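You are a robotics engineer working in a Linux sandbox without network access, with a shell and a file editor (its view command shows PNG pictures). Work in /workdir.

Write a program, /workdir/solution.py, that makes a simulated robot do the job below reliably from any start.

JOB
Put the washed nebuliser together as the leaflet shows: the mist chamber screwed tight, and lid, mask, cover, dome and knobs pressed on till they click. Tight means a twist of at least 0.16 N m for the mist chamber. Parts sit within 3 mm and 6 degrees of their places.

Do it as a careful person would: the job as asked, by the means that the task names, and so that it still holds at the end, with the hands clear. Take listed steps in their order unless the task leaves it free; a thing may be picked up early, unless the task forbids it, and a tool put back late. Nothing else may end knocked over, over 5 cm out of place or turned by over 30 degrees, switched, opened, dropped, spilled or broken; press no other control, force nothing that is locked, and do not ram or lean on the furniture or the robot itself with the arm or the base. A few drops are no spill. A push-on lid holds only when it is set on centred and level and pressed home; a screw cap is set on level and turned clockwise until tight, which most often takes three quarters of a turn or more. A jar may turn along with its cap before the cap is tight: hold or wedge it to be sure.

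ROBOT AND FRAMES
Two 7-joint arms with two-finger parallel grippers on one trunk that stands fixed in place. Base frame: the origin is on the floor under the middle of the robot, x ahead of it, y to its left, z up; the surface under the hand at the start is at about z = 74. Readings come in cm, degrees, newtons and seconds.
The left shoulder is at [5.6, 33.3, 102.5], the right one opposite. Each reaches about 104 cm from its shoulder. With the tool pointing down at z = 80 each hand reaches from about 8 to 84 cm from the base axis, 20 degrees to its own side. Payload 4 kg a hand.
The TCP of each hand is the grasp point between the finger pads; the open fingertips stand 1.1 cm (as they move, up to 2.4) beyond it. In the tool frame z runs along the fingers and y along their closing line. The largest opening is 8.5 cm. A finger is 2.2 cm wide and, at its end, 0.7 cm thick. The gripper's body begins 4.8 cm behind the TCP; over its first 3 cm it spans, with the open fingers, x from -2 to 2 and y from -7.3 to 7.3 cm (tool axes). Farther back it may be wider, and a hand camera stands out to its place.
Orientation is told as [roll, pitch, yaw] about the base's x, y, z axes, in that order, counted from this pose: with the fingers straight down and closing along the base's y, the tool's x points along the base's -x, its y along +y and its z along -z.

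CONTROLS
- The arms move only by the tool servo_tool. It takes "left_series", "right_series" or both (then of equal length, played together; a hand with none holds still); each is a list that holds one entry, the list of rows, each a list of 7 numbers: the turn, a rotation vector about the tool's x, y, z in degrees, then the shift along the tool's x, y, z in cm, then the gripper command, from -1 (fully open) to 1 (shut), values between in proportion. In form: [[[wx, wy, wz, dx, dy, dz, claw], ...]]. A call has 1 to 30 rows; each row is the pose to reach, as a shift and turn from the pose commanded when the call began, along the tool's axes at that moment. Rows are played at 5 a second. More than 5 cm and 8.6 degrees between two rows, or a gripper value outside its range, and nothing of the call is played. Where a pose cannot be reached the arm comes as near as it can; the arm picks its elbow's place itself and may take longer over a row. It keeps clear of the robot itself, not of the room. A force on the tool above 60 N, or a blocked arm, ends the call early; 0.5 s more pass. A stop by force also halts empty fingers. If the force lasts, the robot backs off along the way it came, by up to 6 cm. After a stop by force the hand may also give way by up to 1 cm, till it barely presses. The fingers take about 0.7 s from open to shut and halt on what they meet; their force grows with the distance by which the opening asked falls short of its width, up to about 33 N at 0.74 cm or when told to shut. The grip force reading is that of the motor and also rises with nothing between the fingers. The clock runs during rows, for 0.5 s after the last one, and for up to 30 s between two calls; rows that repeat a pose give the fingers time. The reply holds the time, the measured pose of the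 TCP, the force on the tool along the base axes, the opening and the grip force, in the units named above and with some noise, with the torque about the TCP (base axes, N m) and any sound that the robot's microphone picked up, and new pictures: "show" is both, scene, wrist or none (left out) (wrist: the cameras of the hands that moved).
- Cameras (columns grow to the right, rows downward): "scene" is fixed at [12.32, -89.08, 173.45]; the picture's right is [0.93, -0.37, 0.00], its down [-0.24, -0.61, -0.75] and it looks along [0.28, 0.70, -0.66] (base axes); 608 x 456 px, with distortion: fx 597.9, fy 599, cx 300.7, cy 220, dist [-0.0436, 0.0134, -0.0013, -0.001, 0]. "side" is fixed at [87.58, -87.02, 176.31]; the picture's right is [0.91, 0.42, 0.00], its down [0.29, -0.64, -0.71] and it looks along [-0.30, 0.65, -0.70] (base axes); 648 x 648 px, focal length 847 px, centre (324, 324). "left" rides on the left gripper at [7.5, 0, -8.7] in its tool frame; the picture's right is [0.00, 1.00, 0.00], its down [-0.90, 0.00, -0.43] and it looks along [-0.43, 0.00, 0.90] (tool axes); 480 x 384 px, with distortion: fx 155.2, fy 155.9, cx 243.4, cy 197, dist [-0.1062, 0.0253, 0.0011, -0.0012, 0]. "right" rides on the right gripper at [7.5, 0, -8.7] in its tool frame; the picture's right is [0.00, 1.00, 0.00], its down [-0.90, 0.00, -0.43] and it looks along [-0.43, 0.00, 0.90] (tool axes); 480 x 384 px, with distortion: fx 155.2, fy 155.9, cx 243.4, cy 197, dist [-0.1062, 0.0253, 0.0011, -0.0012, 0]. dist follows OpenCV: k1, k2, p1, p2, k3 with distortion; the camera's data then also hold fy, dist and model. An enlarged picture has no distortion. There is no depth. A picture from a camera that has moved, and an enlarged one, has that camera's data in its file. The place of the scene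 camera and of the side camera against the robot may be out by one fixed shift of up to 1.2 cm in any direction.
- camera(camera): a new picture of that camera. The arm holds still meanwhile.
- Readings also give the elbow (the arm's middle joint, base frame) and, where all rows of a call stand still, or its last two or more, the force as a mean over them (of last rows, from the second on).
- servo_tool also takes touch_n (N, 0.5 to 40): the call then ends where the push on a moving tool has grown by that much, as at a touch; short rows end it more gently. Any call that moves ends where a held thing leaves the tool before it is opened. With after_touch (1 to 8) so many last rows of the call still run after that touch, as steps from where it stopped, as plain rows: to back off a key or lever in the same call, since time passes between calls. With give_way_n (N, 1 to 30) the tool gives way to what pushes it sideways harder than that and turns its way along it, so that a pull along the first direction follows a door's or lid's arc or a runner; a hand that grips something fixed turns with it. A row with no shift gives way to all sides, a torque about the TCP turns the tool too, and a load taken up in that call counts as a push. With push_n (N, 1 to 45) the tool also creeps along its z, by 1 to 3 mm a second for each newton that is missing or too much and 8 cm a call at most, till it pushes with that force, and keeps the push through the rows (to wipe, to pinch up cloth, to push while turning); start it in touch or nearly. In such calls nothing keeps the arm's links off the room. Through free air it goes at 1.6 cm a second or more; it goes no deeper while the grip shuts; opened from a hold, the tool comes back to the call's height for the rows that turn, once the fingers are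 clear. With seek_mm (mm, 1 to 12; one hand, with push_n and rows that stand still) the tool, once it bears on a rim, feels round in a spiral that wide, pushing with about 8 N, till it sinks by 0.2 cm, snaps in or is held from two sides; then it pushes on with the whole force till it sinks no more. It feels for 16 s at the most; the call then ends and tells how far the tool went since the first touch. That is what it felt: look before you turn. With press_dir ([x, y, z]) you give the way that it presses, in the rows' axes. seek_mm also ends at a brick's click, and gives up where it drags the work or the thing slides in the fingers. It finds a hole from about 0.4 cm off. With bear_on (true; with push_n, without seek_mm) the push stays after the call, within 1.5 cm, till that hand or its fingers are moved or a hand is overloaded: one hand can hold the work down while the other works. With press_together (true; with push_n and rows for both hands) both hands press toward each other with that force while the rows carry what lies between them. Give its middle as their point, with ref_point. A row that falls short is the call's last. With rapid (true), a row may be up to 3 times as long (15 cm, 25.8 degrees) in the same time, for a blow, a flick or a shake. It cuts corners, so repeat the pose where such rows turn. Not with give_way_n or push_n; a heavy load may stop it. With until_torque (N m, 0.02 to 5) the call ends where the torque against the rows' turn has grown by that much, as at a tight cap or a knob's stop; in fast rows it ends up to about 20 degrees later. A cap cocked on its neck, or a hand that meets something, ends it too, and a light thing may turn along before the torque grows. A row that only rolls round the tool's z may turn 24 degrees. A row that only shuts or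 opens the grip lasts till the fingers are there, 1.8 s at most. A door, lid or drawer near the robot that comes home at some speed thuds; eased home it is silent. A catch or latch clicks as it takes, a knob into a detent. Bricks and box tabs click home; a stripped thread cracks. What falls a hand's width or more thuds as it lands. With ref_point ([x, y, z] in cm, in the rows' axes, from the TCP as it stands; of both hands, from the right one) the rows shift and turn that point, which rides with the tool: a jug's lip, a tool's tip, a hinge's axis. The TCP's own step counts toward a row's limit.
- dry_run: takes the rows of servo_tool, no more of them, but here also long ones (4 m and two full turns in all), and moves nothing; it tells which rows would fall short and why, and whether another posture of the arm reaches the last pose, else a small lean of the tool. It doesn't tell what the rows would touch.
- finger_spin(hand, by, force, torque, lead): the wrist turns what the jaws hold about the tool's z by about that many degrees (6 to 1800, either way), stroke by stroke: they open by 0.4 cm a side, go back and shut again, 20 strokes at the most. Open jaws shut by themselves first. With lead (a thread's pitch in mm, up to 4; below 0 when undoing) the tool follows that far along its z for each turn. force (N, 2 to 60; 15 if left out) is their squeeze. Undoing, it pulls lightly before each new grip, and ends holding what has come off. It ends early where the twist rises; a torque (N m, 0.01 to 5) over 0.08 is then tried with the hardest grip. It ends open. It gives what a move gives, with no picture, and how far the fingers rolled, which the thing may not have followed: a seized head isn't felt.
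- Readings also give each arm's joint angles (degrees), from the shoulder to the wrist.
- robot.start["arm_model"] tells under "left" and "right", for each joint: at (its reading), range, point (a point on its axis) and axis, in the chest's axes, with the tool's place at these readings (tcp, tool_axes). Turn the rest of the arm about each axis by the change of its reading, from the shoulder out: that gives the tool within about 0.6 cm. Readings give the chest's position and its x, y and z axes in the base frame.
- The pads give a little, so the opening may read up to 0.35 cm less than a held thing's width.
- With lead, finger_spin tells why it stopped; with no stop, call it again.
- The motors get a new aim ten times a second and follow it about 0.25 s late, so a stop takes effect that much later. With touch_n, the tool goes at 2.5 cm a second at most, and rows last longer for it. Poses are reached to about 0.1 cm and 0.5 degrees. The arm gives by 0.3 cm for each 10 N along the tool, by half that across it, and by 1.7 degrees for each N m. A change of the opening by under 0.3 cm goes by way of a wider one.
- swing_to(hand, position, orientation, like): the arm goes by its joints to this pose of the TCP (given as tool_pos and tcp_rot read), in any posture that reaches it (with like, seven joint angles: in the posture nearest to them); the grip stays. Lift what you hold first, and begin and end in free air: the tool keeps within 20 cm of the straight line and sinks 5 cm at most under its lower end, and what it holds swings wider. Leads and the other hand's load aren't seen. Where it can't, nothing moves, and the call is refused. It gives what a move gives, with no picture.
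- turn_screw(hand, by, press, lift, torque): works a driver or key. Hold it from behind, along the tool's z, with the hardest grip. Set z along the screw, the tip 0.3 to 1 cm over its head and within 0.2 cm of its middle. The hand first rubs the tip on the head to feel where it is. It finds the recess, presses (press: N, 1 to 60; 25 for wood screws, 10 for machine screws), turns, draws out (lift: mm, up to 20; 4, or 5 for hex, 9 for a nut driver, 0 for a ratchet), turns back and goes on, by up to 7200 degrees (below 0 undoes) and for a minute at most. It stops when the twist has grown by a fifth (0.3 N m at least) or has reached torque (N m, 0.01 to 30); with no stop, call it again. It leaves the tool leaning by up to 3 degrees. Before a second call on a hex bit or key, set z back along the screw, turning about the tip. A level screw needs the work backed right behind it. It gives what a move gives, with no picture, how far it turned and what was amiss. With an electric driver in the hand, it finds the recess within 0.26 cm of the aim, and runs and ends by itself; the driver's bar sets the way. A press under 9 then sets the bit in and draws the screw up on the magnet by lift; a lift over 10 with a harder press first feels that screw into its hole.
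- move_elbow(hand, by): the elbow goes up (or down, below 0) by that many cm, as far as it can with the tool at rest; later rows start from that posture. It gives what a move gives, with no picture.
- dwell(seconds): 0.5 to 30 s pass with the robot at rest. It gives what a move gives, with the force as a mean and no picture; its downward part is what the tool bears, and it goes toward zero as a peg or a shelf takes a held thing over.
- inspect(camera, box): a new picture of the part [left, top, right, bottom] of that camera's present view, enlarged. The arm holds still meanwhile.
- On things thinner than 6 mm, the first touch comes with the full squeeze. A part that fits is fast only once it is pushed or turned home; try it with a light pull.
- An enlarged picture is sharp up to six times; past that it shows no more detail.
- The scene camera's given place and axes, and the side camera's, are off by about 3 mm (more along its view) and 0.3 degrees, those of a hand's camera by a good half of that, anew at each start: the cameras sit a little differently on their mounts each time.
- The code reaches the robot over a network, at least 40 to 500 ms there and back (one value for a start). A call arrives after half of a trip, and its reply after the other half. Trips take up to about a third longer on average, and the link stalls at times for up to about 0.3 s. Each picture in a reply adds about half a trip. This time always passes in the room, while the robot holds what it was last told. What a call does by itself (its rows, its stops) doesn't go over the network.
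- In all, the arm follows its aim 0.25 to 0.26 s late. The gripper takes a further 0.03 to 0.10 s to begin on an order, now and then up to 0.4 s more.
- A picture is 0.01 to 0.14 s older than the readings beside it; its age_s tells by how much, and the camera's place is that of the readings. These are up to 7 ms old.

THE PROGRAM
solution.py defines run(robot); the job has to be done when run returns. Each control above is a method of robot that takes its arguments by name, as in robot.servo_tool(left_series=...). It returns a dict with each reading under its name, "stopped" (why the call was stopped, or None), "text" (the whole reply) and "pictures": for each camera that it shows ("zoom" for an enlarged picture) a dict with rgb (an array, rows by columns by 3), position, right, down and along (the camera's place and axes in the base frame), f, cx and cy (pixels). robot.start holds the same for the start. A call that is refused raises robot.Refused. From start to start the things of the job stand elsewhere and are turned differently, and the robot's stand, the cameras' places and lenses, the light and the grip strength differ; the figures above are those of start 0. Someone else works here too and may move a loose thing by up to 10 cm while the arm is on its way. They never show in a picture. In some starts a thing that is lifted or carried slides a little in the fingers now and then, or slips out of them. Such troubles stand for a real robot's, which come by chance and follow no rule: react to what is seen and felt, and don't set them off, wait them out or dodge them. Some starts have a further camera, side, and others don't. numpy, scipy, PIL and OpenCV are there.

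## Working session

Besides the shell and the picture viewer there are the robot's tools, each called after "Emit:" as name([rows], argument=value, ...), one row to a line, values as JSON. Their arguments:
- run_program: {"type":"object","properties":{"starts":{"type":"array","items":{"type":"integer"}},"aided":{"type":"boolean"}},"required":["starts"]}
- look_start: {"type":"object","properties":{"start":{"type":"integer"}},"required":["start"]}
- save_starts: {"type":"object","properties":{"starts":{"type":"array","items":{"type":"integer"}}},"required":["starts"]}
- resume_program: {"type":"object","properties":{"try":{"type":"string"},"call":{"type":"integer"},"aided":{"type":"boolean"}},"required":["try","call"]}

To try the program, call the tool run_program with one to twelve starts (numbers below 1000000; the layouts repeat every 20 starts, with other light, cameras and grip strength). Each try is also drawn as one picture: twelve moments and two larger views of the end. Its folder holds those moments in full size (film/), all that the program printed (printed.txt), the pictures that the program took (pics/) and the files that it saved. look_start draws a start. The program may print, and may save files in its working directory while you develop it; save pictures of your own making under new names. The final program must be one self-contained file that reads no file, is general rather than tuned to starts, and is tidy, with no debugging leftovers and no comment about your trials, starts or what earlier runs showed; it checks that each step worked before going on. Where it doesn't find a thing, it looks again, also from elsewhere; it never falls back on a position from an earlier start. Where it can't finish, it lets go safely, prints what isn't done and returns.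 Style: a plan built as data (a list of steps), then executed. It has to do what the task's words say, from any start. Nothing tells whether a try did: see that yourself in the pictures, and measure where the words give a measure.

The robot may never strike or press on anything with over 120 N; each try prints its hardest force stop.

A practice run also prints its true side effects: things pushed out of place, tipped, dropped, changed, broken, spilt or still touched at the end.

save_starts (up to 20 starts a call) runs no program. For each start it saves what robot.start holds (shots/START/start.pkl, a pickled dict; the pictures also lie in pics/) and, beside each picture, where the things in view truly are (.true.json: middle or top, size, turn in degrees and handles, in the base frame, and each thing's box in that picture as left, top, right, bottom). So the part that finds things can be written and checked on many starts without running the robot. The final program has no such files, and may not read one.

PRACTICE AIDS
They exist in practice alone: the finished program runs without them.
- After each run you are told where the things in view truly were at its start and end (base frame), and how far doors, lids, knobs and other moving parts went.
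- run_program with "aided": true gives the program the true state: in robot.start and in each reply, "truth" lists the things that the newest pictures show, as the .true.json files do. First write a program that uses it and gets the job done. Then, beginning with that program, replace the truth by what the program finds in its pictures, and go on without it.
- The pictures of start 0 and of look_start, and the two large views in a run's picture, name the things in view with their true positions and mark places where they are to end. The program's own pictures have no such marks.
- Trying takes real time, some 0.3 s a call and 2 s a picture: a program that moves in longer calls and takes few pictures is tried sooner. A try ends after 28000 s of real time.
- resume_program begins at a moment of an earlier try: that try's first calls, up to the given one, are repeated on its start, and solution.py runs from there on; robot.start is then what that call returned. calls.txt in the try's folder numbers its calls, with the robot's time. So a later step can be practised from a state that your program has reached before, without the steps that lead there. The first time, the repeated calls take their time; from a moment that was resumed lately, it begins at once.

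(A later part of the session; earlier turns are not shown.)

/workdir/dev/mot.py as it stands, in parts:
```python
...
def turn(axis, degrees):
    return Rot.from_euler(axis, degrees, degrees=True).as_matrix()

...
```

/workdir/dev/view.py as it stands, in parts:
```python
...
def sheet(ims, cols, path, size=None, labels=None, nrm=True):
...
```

View /workdir/v/a.png

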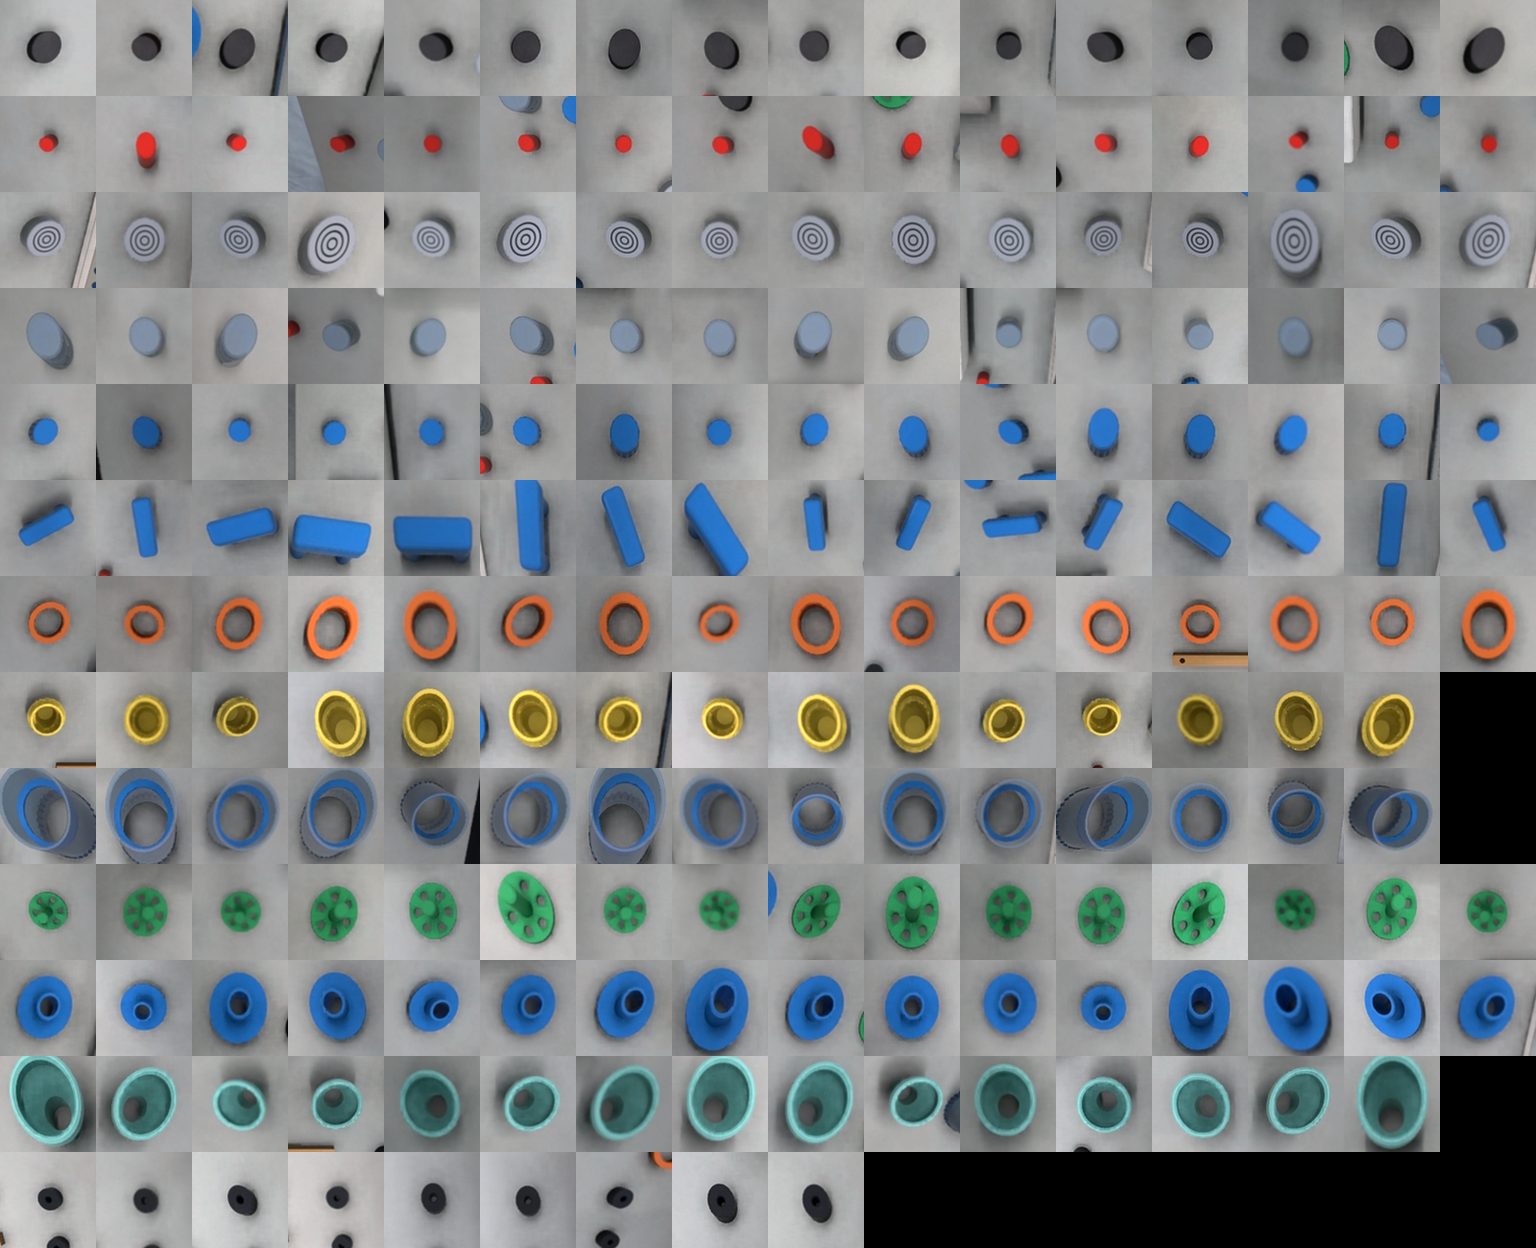

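```bash
cd /workdir; ls shots/0 shots/0/pics; cat > /tmp/a.py <<'E'
import sys,pickle,glob,json; sys.path.insert(0,'dev')
from vis import *
from view import *
import os
parts='air filter,water float,filter cover,float dome,control knob,air duct,tank seal,solution cup,mist chamber,splash guard,chamber lid,round face mask'.split(',')
ims=[]; ALL={}
for s in range(20):
    T={}
    for f in glob.glob(f'shots/{s}/pics/*.true.json'):
        j=json.load(open(f)); j=j if isinstance(j,list) else j.get('things',j)
        for t in j: T[t['name'],tuple(t['centre'])]=t
    ALL[s]=list(T.values())
    im=np.full((400,380,3),255,np.uint8); k=2.6
    px=lambda x,y:(int(190-y*k),int(330-x*k))
    for t in T.values():
        c=t['centre']; sx,sy,_=t['size']; Rz=turn('z',t['yaw'])[:2,:2]
        if t['name'] in parts and t['name']!='air duct': cv2.circle(im,px(*c[:2]),int(sx/2*k),(0,0,255),1)
        else: cv2.polylines(im,[np.array([px(*(Rz@[a*sx/2,b*sy/2]+c[:2])) for a,b in((1,1),(1,-1),(-1,-1),(-1,1))])],True,(255,0,0) if 'leaflet' in t['name'] else (0,0,255) if t['name']=='air duct' else (0,0,0),1)
    cv2.circle(im,px(6,33),3,(0,150,0),-1);cv2.circle(im,px(6,-33),3,(0,150,0),-1)
    ims.append(im[60:340])
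    Lf=[t for t in T.values() if t['name']=='nebuliser leaflet']
    if Lf:
        Lf=Lf[0]; Rz=turn('z',Lf['yaw'])[:2,:2]; out=[]
        for t in T.values():
            if t['name'] in parts:
                q=(np.array(t['centre'][:2])-Lf['centre'][:2])@Rz; d=np.hypot(max(abs(q[0])-21,0),max(abs(q[1])-9.65,0))
                if d<9: out.append((t['name'].split()[-1],np.round(q,1).tolist(),round(d,1)))
        print(s,Lf['centre'][:2],Lf['yaw'],Lf['size'],out)
pickle.dump(ALL,open('dev/layouts.pkl','wb'))
sheet(ims,5,'v/a.png',nrm=False,labels=range(20))
E
python /tmp/a.py
```

```text
shots/0:
pics
start.pkl

shots/0/pics:
000_left.json
000_left.png
000_left.true.json
000_right.json
000_right.png
000_right.true.json
000_scene.json
000_scene.png
000_scene.true.json
000_side.json
000_side.png
000_side.true.jsonTraceback (most recent call last):
  File "/tmp/a.py", line 16, in <module>
    c=t['centre']; sx,sy,_=t['size']; Rz=turn('z',t['yaw'])[:2,:2]
                                         ^^^^
NameError: name 'turn' is not defined
```

View /workdir/v/a.png

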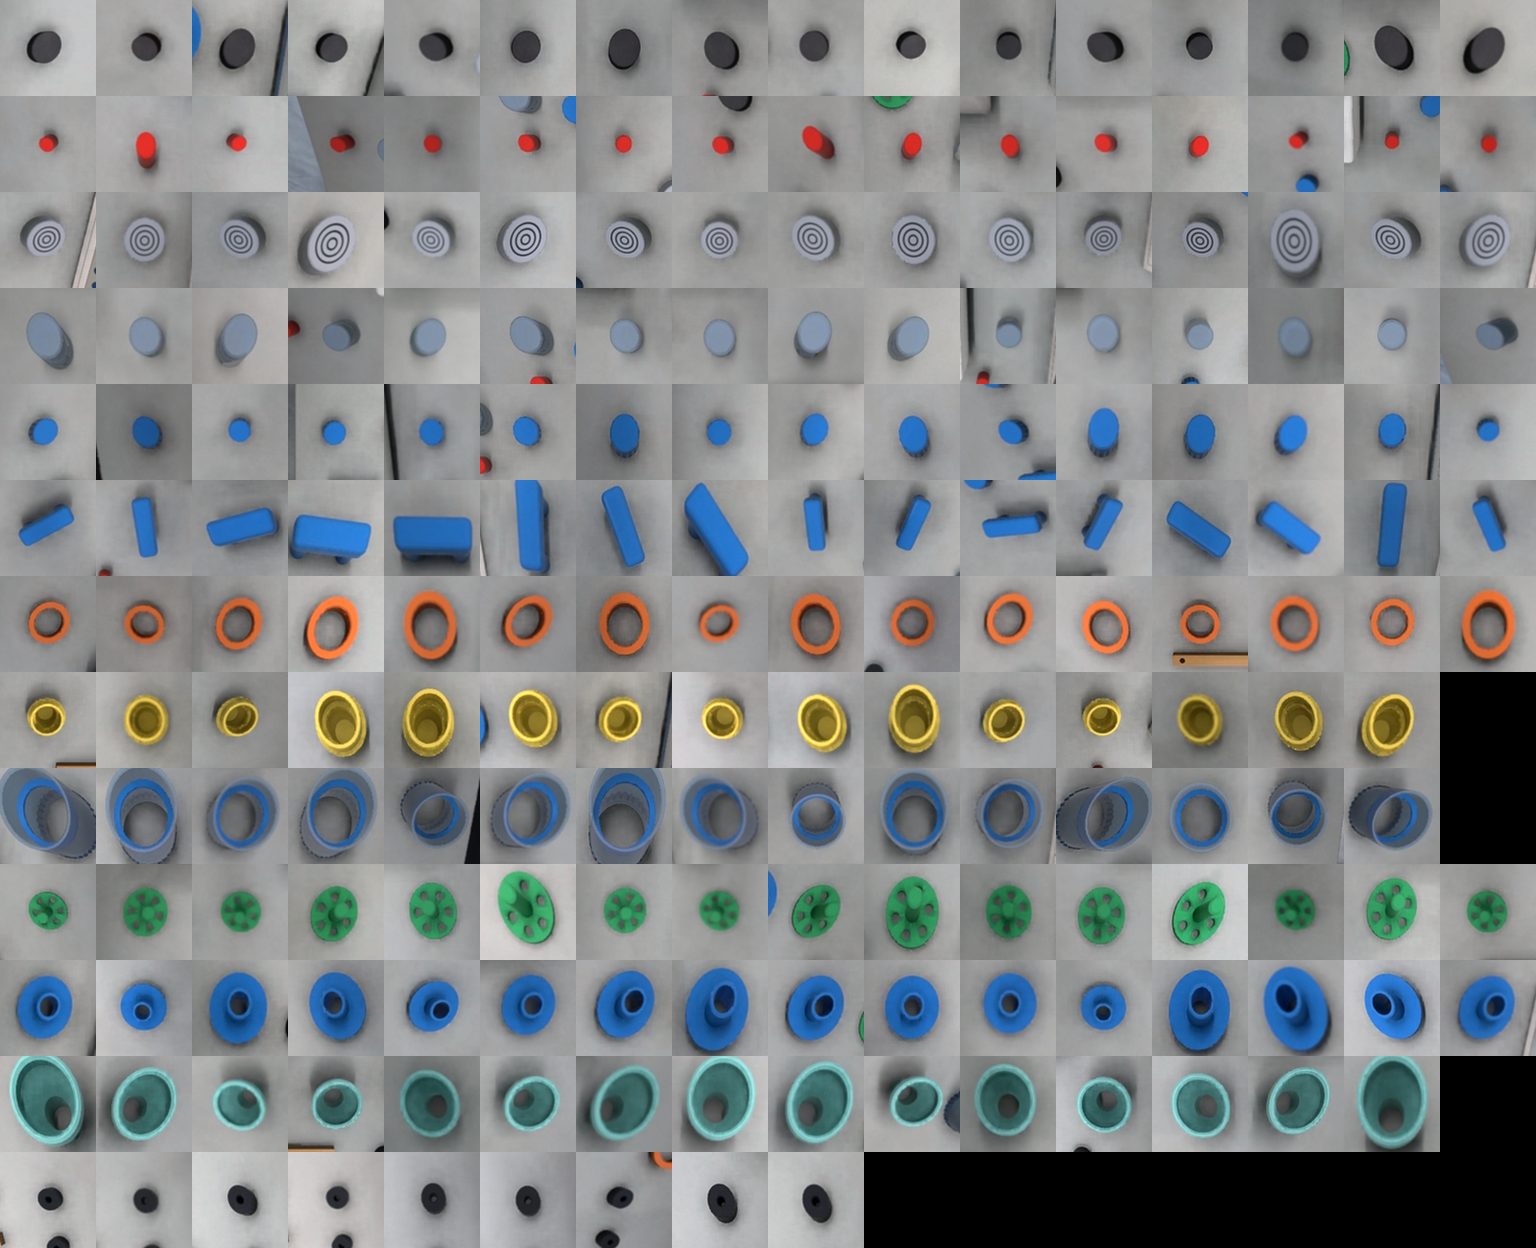

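```bash
cd /workdir; sed -i 's/^import os/turn=lambda a,d: Rot.from_euler(a,d,degrees=True).as_matrix()/' /tmp/a.py; python /tmp/a.py
```

```text
1 [73.5, 1.7] -94.0 [42.0, 19.3, 26.5] [('seal', [-7.6, -16.5], np.float64(6.8)), ('knob', [3.2, -17.2], np.float64(7.6)), ('knob', [10.6, -14.8], np.float64(5.1))]
8 [75.6, -12.8] -91.0 [42.0, 19.3, 26.5] [('dome', [-1.1, -15.4], np.float64(5.8))]
13 [79.4, 7.2] -96.0 [42.0, 19.3, 26.5] [('duct', [3.9, -15.7], np.float64(6.0)), ('float', [19.2, -18.6], np.float64(8.9)), ('knob', [14.4, -14.4], np.float64(4.7))]
18 [74.0, 0.0] -90.0 [42.0, 19.3, 26.5] [('float', [29.7, -4.7], np.float64(8.7)), ('chamber', [-20.1, -15.9], np.float64(6.2)), ('knob', [-1.0, -17.4], np.float64(7.7))]
```

View /workdir/v/a.png

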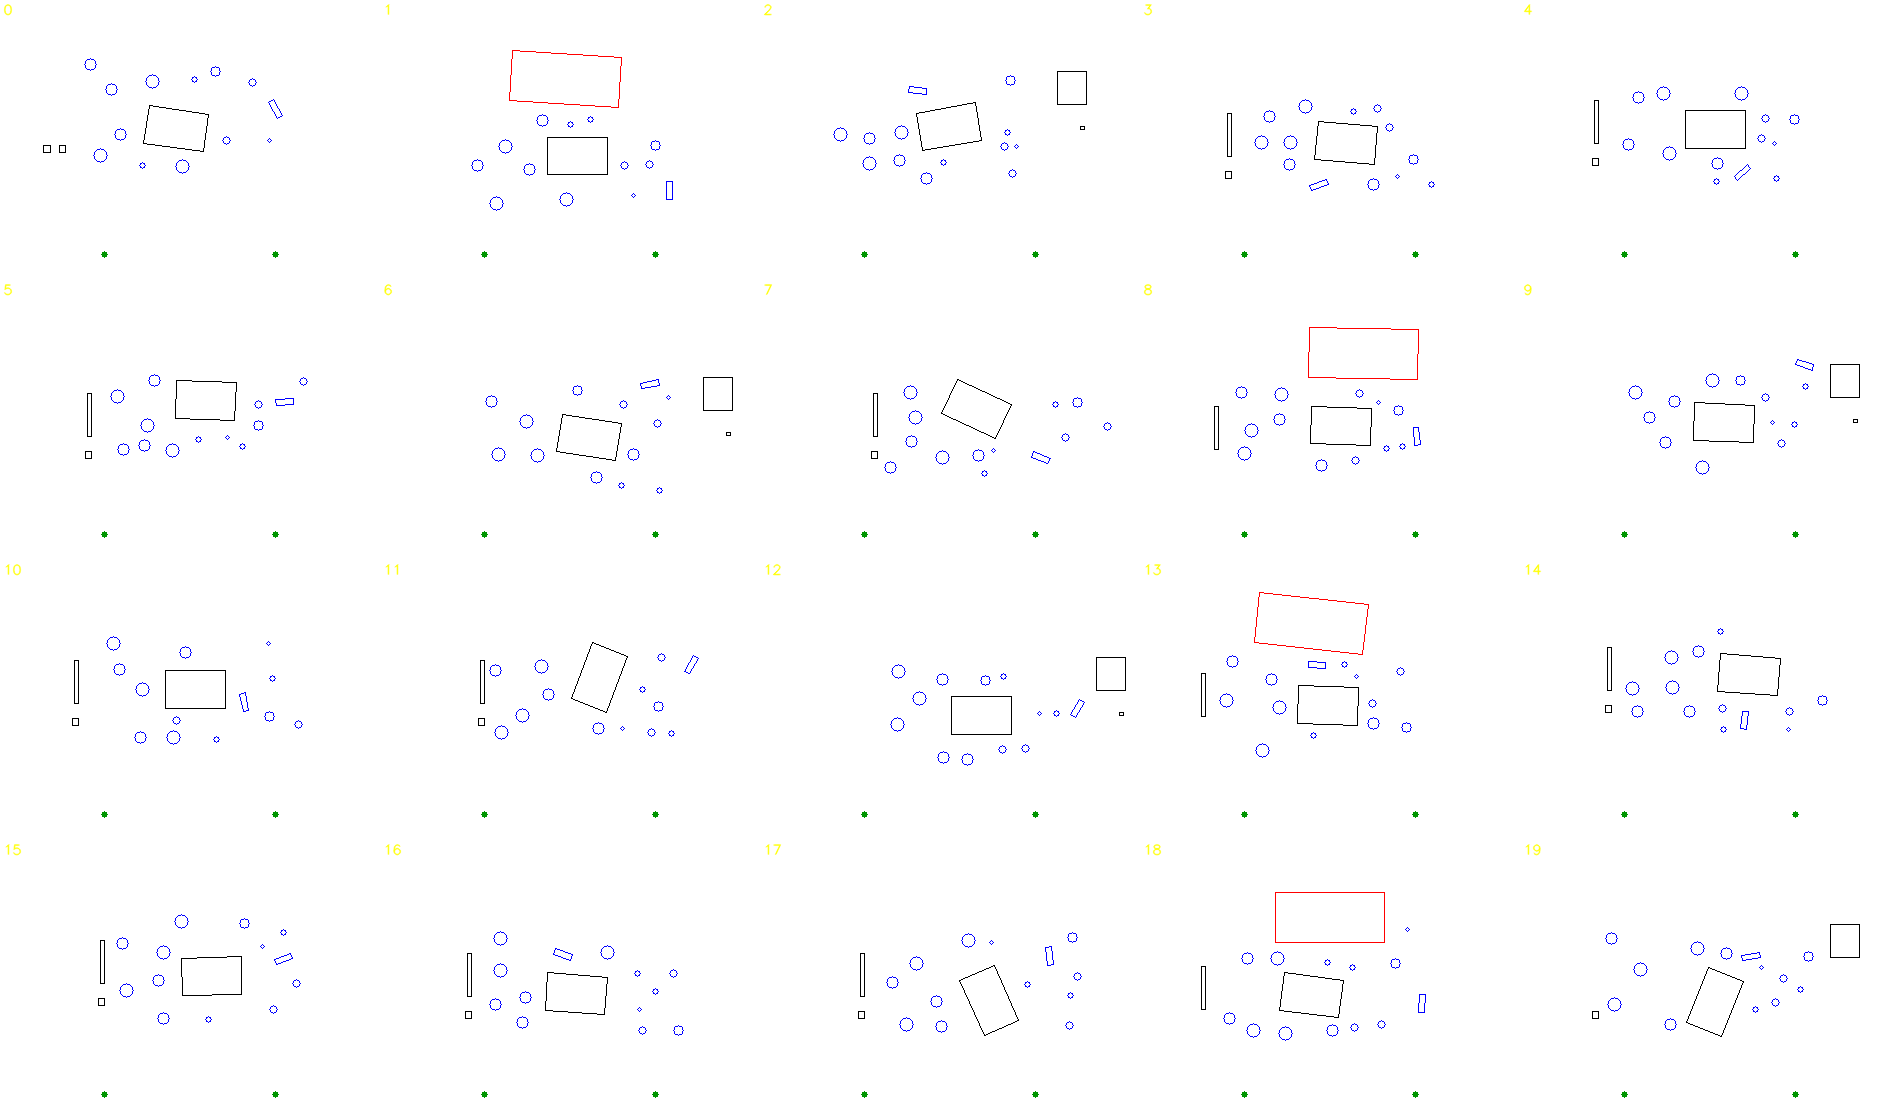

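```bash
cd /workdir; cat > /tmp/a.py <<'E'
import sys,pickle,glob,json; sys.path.insert(0,'dev')
from vis import *
from view import *
ims=[np.array(Image.open(f'shots/{s}/pics/000_scene.png').convert('RGB')) for s in (0,3,5,9,14,15)]
sheet(ims,3,'v/b.png',labels=(0,3,5,9,14,15))
E
python /tmp/a.py
```

```text
(no output)
```

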